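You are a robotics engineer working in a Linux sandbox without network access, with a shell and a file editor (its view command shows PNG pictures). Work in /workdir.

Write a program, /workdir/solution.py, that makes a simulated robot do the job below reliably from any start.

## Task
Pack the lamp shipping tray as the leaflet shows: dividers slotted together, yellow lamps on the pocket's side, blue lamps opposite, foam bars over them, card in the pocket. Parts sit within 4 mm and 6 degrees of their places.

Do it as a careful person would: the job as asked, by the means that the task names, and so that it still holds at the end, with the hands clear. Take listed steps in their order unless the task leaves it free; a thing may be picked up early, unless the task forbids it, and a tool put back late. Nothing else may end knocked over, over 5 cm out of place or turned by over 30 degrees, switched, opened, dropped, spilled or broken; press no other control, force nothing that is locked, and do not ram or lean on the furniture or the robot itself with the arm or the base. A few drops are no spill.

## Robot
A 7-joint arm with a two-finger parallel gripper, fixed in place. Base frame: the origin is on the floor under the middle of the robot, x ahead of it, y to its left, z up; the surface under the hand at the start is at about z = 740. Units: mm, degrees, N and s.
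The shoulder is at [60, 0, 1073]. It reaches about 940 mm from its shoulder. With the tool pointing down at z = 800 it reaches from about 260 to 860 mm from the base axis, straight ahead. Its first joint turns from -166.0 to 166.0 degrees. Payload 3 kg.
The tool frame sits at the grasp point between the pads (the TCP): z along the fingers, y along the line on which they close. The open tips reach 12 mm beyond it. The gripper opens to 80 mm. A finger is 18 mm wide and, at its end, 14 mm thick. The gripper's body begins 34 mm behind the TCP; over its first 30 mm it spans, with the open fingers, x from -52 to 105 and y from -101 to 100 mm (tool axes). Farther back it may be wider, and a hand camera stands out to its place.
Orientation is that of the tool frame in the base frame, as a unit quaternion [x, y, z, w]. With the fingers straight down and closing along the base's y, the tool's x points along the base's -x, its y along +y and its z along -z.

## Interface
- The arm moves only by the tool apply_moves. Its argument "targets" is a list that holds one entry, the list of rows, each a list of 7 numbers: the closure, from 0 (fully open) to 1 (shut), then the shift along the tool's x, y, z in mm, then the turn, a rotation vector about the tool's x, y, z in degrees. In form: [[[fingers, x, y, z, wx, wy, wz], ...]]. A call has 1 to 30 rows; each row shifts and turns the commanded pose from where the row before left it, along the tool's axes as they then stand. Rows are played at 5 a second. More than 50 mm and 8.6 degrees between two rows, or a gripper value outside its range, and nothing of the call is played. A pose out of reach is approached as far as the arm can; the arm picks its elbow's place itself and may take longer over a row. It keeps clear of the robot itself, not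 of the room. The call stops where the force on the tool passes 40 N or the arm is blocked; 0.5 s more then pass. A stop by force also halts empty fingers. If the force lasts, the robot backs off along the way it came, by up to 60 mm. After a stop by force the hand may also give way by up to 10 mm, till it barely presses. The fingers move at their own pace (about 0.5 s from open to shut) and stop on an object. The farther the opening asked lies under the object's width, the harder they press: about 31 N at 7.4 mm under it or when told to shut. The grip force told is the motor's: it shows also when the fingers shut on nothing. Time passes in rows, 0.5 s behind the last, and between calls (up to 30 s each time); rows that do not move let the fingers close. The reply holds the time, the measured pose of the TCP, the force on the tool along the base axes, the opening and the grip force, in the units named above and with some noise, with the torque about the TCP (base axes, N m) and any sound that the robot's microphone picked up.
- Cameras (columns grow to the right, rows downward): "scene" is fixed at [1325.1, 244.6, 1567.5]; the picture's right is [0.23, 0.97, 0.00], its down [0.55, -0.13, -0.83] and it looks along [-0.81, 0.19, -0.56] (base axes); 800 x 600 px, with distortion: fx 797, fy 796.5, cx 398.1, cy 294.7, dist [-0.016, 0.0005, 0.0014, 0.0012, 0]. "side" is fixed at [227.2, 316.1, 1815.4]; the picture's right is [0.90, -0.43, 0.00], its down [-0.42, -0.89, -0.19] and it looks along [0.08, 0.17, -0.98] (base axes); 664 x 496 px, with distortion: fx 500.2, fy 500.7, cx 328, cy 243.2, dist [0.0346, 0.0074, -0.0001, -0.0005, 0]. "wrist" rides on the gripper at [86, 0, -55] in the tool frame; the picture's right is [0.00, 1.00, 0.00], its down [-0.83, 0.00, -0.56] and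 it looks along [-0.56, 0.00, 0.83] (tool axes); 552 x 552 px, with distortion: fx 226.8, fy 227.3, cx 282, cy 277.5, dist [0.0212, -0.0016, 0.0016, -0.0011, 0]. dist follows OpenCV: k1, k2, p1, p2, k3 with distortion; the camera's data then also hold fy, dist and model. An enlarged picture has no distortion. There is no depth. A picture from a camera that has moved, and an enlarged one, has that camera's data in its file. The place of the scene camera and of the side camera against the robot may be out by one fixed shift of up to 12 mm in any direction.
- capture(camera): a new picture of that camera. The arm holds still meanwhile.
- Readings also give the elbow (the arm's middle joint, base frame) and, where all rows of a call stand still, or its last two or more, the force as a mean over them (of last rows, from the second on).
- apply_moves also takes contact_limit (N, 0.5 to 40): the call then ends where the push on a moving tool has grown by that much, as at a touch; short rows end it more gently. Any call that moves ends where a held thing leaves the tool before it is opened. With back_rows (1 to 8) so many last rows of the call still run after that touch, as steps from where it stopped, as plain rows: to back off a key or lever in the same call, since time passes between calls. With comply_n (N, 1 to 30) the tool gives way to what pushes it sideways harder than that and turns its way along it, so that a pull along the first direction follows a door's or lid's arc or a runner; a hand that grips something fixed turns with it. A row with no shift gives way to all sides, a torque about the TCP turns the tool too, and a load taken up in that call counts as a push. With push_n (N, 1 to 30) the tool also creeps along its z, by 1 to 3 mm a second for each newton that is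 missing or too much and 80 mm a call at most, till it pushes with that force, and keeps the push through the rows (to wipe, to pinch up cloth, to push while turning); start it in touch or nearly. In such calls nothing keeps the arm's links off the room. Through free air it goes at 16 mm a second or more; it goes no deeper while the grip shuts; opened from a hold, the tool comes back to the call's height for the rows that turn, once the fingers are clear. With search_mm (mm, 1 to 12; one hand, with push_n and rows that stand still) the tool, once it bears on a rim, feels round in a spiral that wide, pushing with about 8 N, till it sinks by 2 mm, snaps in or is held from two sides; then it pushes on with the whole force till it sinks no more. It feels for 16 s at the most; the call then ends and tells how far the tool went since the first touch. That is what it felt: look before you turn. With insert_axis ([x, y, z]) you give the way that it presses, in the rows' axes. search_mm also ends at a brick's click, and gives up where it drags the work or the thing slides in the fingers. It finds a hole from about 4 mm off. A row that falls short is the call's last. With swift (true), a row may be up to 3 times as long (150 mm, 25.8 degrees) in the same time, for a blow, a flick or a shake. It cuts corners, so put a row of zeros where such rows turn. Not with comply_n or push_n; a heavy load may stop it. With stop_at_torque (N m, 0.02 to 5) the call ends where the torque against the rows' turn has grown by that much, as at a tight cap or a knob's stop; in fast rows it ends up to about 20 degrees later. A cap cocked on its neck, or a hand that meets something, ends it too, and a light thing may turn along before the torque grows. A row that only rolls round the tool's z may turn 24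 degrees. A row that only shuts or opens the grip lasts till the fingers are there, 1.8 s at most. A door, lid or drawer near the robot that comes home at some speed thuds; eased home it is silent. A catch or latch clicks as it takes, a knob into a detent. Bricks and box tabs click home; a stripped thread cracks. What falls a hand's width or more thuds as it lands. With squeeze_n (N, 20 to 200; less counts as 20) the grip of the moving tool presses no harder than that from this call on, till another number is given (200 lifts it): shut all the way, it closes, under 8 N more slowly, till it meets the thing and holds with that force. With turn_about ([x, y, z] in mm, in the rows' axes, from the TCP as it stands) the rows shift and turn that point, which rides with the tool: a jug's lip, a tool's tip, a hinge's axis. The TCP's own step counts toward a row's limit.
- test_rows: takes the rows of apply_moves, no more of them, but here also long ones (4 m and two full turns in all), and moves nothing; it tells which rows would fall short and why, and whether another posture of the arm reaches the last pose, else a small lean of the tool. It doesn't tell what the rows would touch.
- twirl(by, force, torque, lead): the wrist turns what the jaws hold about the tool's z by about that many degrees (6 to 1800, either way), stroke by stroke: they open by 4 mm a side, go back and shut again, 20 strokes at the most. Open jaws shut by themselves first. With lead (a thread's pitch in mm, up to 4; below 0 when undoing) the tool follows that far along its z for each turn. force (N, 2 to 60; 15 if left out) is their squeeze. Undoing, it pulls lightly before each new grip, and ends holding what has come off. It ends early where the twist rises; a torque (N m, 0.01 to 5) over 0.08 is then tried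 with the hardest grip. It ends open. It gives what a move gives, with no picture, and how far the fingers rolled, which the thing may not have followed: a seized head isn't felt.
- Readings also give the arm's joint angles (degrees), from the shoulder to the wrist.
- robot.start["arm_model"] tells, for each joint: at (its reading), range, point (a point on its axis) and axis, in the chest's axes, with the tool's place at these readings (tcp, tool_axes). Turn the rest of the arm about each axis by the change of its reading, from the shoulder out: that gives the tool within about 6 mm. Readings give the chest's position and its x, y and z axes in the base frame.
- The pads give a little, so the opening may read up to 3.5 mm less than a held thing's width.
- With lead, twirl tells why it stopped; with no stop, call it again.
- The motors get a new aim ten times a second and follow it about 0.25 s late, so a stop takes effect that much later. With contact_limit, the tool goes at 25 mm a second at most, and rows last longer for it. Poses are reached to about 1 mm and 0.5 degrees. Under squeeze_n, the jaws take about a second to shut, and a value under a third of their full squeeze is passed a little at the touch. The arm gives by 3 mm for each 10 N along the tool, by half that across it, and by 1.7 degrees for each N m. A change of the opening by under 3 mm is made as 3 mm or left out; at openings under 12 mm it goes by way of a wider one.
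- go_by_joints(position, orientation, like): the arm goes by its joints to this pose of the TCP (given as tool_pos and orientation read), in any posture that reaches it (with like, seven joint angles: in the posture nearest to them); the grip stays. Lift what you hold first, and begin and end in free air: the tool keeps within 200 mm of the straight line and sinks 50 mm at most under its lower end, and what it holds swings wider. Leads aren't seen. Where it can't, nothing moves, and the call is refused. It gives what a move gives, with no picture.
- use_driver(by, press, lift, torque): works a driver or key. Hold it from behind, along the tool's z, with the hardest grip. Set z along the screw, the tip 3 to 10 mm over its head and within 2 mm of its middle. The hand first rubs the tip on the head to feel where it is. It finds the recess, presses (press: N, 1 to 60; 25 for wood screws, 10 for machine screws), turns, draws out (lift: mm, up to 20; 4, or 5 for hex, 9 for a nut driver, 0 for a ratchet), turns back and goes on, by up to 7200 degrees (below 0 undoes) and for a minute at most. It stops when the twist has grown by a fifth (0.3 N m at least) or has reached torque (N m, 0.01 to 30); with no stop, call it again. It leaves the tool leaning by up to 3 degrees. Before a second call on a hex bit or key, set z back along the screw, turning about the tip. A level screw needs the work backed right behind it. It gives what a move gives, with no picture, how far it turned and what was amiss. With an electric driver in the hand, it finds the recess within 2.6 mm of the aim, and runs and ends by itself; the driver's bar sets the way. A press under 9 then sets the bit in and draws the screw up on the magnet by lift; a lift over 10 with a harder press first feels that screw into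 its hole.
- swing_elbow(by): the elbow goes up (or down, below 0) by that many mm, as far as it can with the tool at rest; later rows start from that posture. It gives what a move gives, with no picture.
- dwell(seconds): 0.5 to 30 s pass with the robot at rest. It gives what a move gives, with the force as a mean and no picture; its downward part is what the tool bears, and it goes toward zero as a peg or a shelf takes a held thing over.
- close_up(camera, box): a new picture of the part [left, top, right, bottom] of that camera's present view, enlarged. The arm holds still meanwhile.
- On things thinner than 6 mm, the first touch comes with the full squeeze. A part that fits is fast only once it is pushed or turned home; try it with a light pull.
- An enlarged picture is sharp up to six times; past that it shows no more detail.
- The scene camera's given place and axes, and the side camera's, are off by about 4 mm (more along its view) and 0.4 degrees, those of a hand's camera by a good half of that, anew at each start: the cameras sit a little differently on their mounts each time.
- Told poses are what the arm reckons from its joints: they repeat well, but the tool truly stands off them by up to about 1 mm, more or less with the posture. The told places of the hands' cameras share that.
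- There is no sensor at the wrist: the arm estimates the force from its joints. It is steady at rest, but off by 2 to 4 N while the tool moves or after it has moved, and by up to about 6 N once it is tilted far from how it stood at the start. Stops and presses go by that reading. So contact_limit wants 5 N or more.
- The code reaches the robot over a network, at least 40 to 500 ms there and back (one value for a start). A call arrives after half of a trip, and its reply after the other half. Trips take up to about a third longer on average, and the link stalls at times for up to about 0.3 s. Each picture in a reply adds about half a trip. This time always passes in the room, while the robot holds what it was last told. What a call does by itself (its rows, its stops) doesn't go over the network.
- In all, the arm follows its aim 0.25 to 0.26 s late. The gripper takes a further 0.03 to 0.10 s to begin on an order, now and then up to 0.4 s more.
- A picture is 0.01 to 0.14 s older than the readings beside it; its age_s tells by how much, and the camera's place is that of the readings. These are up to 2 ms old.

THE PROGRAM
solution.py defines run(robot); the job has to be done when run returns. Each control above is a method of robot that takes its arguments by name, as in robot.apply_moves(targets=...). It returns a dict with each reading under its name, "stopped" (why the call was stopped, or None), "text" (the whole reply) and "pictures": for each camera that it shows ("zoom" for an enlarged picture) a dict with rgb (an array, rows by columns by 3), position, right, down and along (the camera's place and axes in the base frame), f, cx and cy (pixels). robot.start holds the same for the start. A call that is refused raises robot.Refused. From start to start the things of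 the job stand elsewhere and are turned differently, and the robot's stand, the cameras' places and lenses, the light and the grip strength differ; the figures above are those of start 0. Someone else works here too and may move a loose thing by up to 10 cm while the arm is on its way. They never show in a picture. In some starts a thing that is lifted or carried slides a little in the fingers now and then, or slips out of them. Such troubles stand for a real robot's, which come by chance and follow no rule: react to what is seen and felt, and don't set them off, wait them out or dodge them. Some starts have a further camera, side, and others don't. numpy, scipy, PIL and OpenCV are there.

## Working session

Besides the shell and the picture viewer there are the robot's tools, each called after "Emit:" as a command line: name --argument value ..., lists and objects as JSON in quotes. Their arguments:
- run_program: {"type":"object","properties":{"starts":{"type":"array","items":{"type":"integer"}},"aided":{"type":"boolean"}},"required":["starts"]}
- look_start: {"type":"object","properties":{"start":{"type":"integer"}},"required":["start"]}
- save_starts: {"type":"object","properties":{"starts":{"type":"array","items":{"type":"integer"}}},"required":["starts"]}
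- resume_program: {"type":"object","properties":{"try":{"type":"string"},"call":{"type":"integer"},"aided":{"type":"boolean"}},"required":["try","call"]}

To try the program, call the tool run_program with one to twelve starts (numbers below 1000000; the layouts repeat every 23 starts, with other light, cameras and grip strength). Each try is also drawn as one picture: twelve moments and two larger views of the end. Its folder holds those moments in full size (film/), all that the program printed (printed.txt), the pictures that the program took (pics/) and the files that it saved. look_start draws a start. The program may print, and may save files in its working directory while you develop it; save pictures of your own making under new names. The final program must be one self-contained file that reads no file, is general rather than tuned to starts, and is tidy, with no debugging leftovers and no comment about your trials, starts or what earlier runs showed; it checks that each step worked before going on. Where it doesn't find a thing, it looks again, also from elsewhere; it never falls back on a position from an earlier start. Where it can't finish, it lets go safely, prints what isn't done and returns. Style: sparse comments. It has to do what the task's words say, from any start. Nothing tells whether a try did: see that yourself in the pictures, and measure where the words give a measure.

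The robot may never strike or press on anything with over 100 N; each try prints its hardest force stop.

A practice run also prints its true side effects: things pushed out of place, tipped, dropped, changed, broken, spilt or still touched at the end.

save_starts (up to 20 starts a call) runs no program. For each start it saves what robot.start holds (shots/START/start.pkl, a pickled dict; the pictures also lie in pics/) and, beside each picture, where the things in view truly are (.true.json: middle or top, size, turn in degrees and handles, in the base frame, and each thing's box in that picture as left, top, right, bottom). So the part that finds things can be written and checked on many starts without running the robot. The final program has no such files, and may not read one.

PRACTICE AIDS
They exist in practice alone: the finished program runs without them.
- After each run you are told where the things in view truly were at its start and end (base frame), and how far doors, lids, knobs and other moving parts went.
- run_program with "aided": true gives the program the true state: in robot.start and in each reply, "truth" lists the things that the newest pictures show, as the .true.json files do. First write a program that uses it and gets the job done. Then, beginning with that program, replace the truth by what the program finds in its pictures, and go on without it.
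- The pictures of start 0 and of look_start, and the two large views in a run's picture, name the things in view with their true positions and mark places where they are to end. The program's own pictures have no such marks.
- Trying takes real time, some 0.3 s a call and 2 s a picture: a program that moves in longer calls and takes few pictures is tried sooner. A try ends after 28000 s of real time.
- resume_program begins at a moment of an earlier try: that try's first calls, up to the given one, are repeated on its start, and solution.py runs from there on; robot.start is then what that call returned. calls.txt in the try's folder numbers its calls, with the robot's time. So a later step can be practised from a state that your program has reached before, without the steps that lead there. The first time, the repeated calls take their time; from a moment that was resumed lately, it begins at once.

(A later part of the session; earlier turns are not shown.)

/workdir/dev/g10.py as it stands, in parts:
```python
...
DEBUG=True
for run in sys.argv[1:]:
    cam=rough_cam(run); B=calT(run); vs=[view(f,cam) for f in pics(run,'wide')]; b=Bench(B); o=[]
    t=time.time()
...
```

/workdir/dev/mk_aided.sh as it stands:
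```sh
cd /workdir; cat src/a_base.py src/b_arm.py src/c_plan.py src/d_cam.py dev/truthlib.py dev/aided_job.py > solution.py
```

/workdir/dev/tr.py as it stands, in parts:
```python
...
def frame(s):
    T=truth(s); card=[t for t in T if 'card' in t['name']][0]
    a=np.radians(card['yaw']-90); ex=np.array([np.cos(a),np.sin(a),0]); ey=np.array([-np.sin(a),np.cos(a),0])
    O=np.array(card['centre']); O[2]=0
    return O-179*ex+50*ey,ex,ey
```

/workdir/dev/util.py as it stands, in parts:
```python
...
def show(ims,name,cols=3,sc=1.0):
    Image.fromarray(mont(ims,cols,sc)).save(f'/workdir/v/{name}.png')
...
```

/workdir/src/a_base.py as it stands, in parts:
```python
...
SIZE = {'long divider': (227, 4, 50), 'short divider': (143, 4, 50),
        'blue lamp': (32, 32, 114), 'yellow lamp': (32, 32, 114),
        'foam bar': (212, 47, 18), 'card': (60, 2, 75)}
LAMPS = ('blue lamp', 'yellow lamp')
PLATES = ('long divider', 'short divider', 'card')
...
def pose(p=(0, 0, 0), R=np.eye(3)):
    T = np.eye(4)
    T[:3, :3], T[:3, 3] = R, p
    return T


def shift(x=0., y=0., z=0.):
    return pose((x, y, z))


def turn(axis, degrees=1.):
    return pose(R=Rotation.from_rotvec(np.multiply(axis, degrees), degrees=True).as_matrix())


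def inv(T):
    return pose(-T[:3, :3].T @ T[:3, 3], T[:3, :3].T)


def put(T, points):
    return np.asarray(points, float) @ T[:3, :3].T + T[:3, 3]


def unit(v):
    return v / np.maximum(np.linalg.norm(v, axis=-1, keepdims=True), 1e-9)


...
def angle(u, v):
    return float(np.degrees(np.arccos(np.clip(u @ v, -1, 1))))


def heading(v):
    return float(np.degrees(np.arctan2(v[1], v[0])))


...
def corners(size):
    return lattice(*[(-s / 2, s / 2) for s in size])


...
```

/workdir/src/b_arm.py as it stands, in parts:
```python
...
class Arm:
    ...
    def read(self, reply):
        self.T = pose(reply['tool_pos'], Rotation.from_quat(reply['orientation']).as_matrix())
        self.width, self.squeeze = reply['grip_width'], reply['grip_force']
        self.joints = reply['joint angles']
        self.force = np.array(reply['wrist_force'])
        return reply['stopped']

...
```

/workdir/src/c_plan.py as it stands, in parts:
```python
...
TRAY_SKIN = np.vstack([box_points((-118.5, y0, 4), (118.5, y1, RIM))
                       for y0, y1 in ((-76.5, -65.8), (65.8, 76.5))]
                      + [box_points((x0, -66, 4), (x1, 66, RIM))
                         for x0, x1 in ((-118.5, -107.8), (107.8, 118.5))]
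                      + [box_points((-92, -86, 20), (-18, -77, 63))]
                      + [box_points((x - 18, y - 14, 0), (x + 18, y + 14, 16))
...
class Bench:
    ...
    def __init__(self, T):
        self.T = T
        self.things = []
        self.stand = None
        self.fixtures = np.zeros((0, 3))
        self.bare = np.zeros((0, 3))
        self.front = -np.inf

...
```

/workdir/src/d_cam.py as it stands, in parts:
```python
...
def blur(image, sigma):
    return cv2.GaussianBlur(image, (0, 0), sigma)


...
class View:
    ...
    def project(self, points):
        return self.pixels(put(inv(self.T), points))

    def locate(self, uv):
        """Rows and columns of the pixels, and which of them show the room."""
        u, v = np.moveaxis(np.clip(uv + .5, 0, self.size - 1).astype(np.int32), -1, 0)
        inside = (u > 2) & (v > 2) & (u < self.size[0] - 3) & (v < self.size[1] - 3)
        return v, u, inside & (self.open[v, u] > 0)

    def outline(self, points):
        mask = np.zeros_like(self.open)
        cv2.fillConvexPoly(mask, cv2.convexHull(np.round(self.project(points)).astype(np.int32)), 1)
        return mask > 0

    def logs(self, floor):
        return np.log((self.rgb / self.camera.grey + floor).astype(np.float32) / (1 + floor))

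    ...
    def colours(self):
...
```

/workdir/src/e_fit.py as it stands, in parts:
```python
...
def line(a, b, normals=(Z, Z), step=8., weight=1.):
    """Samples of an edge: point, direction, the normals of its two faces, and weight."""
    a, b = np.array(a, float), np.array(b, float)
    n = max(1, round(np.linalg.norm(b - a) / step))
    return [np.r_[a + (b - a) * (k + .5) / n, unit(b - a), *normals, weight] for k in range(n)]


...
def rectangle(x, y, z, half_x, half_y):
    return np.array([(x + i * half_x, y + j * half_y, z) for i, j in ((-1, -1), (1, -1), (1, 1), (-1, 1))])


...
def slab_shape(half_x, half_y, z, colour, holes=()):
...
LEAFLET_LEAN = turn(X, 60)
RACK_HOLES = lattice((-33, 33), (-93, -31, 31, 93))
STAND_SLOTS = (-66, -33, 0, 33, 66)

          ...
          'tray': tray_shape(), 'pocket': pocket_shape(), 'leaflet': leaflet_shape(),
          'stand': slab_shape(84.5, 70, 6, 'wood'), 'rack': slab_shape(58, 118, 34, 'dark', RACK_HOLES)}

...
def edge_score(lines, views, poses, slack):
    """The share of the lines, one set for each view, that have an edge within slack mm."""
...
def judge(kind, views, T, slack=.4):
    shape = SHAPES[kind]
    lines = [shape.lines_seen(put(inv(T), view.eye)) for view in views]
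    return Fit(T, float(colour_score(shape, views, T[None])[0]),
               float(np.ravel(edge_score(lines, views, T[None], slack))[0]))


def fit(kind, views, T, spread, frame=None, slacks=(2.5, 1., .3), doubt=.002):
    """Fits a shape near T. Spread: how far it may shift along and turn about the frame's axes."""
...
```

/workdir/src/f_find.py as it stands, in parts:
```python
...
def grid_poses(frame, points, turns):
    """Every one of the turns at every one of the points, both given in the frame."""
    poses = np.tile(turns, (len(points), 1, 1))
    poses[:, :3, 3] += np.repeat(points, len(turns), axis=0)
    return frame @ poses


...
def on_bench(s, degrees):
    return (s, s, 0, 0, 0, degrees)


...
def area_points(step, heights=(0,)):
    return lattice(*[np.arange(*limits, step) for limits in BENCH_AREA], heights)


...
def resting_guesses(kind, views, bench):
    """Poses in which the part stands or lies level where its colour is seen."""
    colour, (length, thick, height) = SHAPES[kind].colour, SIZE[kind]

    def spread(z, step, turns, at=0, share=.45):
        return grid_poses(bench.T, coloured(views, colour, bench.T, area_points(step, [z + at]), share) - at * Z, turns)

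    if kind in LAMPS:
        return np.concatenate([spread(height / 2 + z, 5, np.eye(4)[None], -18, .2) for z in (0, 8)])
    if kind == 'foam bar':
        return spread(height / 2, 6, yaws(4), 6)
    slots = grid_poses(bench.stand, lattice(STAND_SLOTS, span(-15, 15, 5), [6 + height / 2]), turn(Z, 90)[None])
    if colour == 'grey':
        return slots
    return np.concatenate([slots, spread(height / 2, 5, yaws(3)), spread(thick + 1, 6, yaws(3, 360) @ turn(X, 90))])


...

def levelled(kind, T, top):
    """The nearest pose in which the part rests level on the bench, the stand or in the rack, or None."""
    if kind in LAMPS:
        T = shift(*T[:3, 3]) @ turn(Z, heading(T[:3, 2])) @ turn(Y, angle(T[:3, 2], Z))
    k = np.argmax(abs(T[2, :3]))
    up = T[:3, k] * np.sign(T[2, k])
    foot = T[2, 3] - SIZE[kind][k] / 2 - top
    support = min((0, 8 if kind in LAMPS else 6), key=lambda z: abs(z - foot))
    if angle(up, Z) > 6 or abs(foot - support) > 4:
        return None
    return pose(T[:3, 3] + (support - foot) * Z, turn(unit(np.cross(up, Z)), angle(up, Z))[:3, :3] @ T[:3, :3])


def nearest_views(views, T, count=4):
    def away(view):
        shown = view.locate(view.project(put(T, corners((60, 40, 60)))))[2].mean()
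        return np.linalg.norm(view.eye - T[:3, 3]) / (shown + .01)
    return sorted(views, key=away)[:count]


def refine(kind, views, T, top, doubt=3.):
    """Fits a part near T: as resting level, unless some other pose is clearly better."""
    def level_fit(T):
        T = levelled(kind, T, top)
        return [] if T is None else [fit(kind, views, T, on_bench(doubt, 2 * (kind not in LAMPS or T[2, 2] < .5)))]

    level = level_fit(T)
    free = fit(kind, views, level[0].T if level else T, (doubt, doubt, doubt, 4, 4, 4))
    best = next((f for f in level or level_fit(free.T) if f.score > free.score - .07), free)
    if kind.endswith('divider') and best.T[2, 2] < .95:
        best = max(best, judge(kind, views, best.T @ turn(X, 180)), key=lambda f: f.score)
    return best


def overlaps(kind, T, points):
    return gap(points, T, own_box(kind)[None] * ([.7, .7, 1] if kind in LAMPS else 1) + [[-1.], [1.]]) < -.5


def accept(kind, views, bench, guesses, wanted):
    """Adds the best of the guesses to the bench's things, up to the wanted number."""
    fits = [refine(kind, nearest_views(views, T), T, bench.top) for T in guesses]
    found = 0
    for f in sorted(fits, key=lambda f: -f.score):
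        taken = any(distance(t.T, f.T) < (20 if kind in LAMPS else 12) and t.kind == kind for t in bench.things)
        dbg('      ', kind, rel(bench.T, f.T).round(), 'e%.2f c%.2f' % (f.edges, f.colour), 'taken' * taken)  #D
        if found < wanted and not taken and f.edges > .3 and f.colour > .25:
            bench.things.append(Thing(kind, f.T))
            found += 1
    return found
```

```bash
cd /workdir; python3 - <<'E'
s=open('src/c_plan.py').read()
s=s.replace("        self.stand = None\n","        self.stand = self.rack = None\n")
open('src/c_plan.py','w').write(s)
s=open('src/f_find.py').read()
s=s.replace('''        return np.concatenate([spread(height / 2 + z, 5, np.eye(4)[None], -18, .2) for z in (0, 8)])
''','''        holes = grid_poses(bench.rack, np.insert(RACK_HOLES, 2, 8 + height / 2, axis=1), np.eye(4)[None])
        return np.concatenate([holes, spread(height / 2, 5, np.eye(4)[None], -18, .2)])
''')
a=s.index("def levelled("); b=s.index("def nearest_views(")
s=s[:a]+'''def levelled(kind, T, bench):
    """The pose near T in which the part rests level on the bench, the stand or in the rack, or None."""
    if kind in LAMPS:
        T = shift(*T[:3, 3]) @ turn(Z, heading(T[:3, 2])) @ turn(Y, angle(T[:3, 2], Z))
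    k = np.argmax(abs(T[2, :3]))
    up = T[:3, k] * np.sign(T[2, k])
    holder, half, floor = (bench.rack, RACK_HALF, 8) if kind in LAMPS else (bench.stand, STAND_HALF, 6)
    sink = T[2, 3] - SIZE[kind][k] / 2 - bench.top - floor * all(abs(put(inv(holder), T[:3, 3])[:2]) < half)
    if angle(up, Z) > 6 or abs(sink) > (9 if kind in LAMPS else 4):
        return None
    return pose(T[:3, 3] - sink * Z, turn(unit(np.cross(up, Z)), angle(up, Z))[:3, :3] @ T[:3, :3])


'''+s[b:]
a=s.index("def refine("); b=s.index("def overlaps(")
s=s[:a]+'''def refine(kind, views, T, bench, doubt=3.):
    """Fits a part near T: as resting level, unless some other pose is clearly better."""
    def level_fit(T):
        T = levelled(kind, T, bench)
        return None if T is None else fit(kind, views, T, on_bench(doubt, 2 * (kind not in LAMPS or T[2, 2] < .5)))

    best = level_fit(T)
    if not best or best.edges < .42 or (kind in PLATES and best.T[2, 2] < .5):
        free = fit(kind, views, best.T if best else T, (doubt, doubt, doubt, 4, 4, 4))
        best = best or level_fit(free.T)
        if not best or free.score > best.score + .07:
            best = free
    if kind.endswith('divider') and best.T[2, 2] < .95:
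        best = max(best, judge(kind, views, best.T @ turn(X, 180)), key=lambda f: f.score)
    return best


'''+s[b:]
s=s.replace("T, bench.top) for T in guesses","T, bench) for T in guesses")
s+='''

def find_front(views, frame):
    """The y of the bench's front edge in the tray's frame."""
    edge = np.array(line((-400, 0, 0), (400, 0, 0), step=10))
    ys = np.arange(-420, -180, .5)
    support = edge_score([edge] * len(views), views, np.array([frame @ shift(y=y) for y in ys]), .5)
    return ys[np.argmax(support)], support.max()


def map_clutter(views, bench, known):
    """Where the bench top is bare, and the room that unknown things on it may take up."""
    points = area_points(6, np.arange(0, 121, 8))
    points = put(bench.T, points[points[:, 1] > bench.front + 3])
    bare, other = 0, 0
    for view in views:
        light = blur(view.logs(.07)[..., 1], 1.)
        plain = ((view.colours[..., COLOURS.index('grey')] > .5) & (light > -.6) & (light < .3)
                 & (blur(np.linalg.norm(view.thin_edges, axis=2), 1.5) < .06))
        explained = cv2.dilate(np.any([view.outline(hull) for hull in known], axis=0).astype(np.uint8),
                               np.ones((7, 7))) > 0
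        v, u, seen = view.locate(view.project(points))
        bare, other = bare + (seen & (plain & ~explained)[v, u]), other + (seen & ~(plain | explained)[v, u])
    bare, other, points = (a.reshape(-1, 16, *a.shape[1:]) for a in (bare, other, points))
    taken = np.cumprod((bare == 0) & (other > 1), axis=1) > 0
    return points[bare[:, 0] > other[:, 0], 0], raised_points(points[taken], 4)


def raised_points(points, dz):
    return points + dz * Z
'''
open('src/f_find.py','w').write(s)
s=open('src/e_fit.py').read()
s=s.replace("STAND_SLOTS = (-66, -33, 0, 33, 66)","RACK_HALF, STAND_HALF = (58, 118), (84.5, 70)\nSTAND_SLOTS = (-66, -33, 0, 33, 66)").replace("slab_shape(84.5, 70, 6, 'wood')","slab_shape(*STAND_HALF, 6, 'wood')").replace("slab_shape(58, 118, 34,","slab_shape(*RACK_HALF, 34,")
open('src/e_fit.py','w').write(s)
s=open('dev/g10.py').read()
s=s.replace("for run in sys.argv[1:]:","ims=[]\nfor run in sys.argv[1:]:")
s+='''    b.front,sup=find_front(vs,B); print('stand front',b.front,sup)
    hulls=[t.points() for t in b.things]+[put(B,TRAY_SKIN),put(b.stand,corners((170,140,6))+[0,0,3]),put(b.stand,corners((165,44,30))+[0,0,15]),put(b.rack,corners((116,236,34))+[0,0,17]),put(b.leaflet@LEAFLET_LEAN,rectangle(0,148.5,0,210,148.5))]
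    bare,cl=map_clutter(vs,b,hulls); im=np.zeros((100,158,3),np.uint8)
    def ij(P): q=put(inv(B),P); return np.clip(((290-q[:,1])/6).round().astype(int),0,99),np.clip(((q[:,0]+470)/6).round().astype(int),0,157),q[:,2]
    i,j,z=ij(bare); im[i,j]=(60,90,60)
    i,j,z=ij(cl); o=np.argsort(z); im[i[o],j[o]]=cv2.applyColorMap((z[o]*2).clip(0,255).astype(np.uint8)[:,None],cv2.COLORMAP_JET)[:,0,::-1]
    for t in b.things: i,j,z=ij(t.points()); im[i,j]=255
    ims.append(cv2.resize(im,None,fx=5,fy=5,interpolation=cv2.INTER_NEAREST))
show(ims,'g1',2)
'''
open('dev/g10.py','w').write(s)
E
cd dev;  python3 g10.py 009_start4 009_start7 009_start9 008_start0 | grep -E "BAD|stand" | sed 's/  */ /g'
```

```text
009_start4 stand [246. -50. -0.] e0.44 c0.41 rack [-235. -50. 0.] e0.70 c0.32 leaflet [ 66. 160. 6.] e0.70 c0.78 5.6
stand front -274.5 0.3651705351583189
009_start7 stand [245. -50. -0.] e0.47 c0.38 rack [-235. -50. 0.] e0.63 c0.38 leaflet [ 26. 191. 6.] e0.71 c0.67 6.1
 BAD card [178.9 -50.08 42.28 90.09 0. ] [189.07 -47.67 44.07 91.61 14.15]
stand front -274.5 0.33209231497157354
009_start9 stand [246. -51. -0.] e0.44 c0.38 rack [-235. -50. 0.] e0.69 c0.32 leaflet [-24. 198. 2.] e0.61 c0.71 5.8
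 BAD yellow lamp [-104.54 112.05 56.49 170.97 0. ] [-105.23 110.84 64. 46.61 5.59]
stand front -274.5 0.44134794953624806
008_start0 stand [245. -50. -0.] e0.43 c0.47 rack [-235. -50. 0.] e0.64 c0.32 leaflet [-43. 199. 1.] e0.58 c0.65 5.6
stand front -274.5 0.35826848661039795
```

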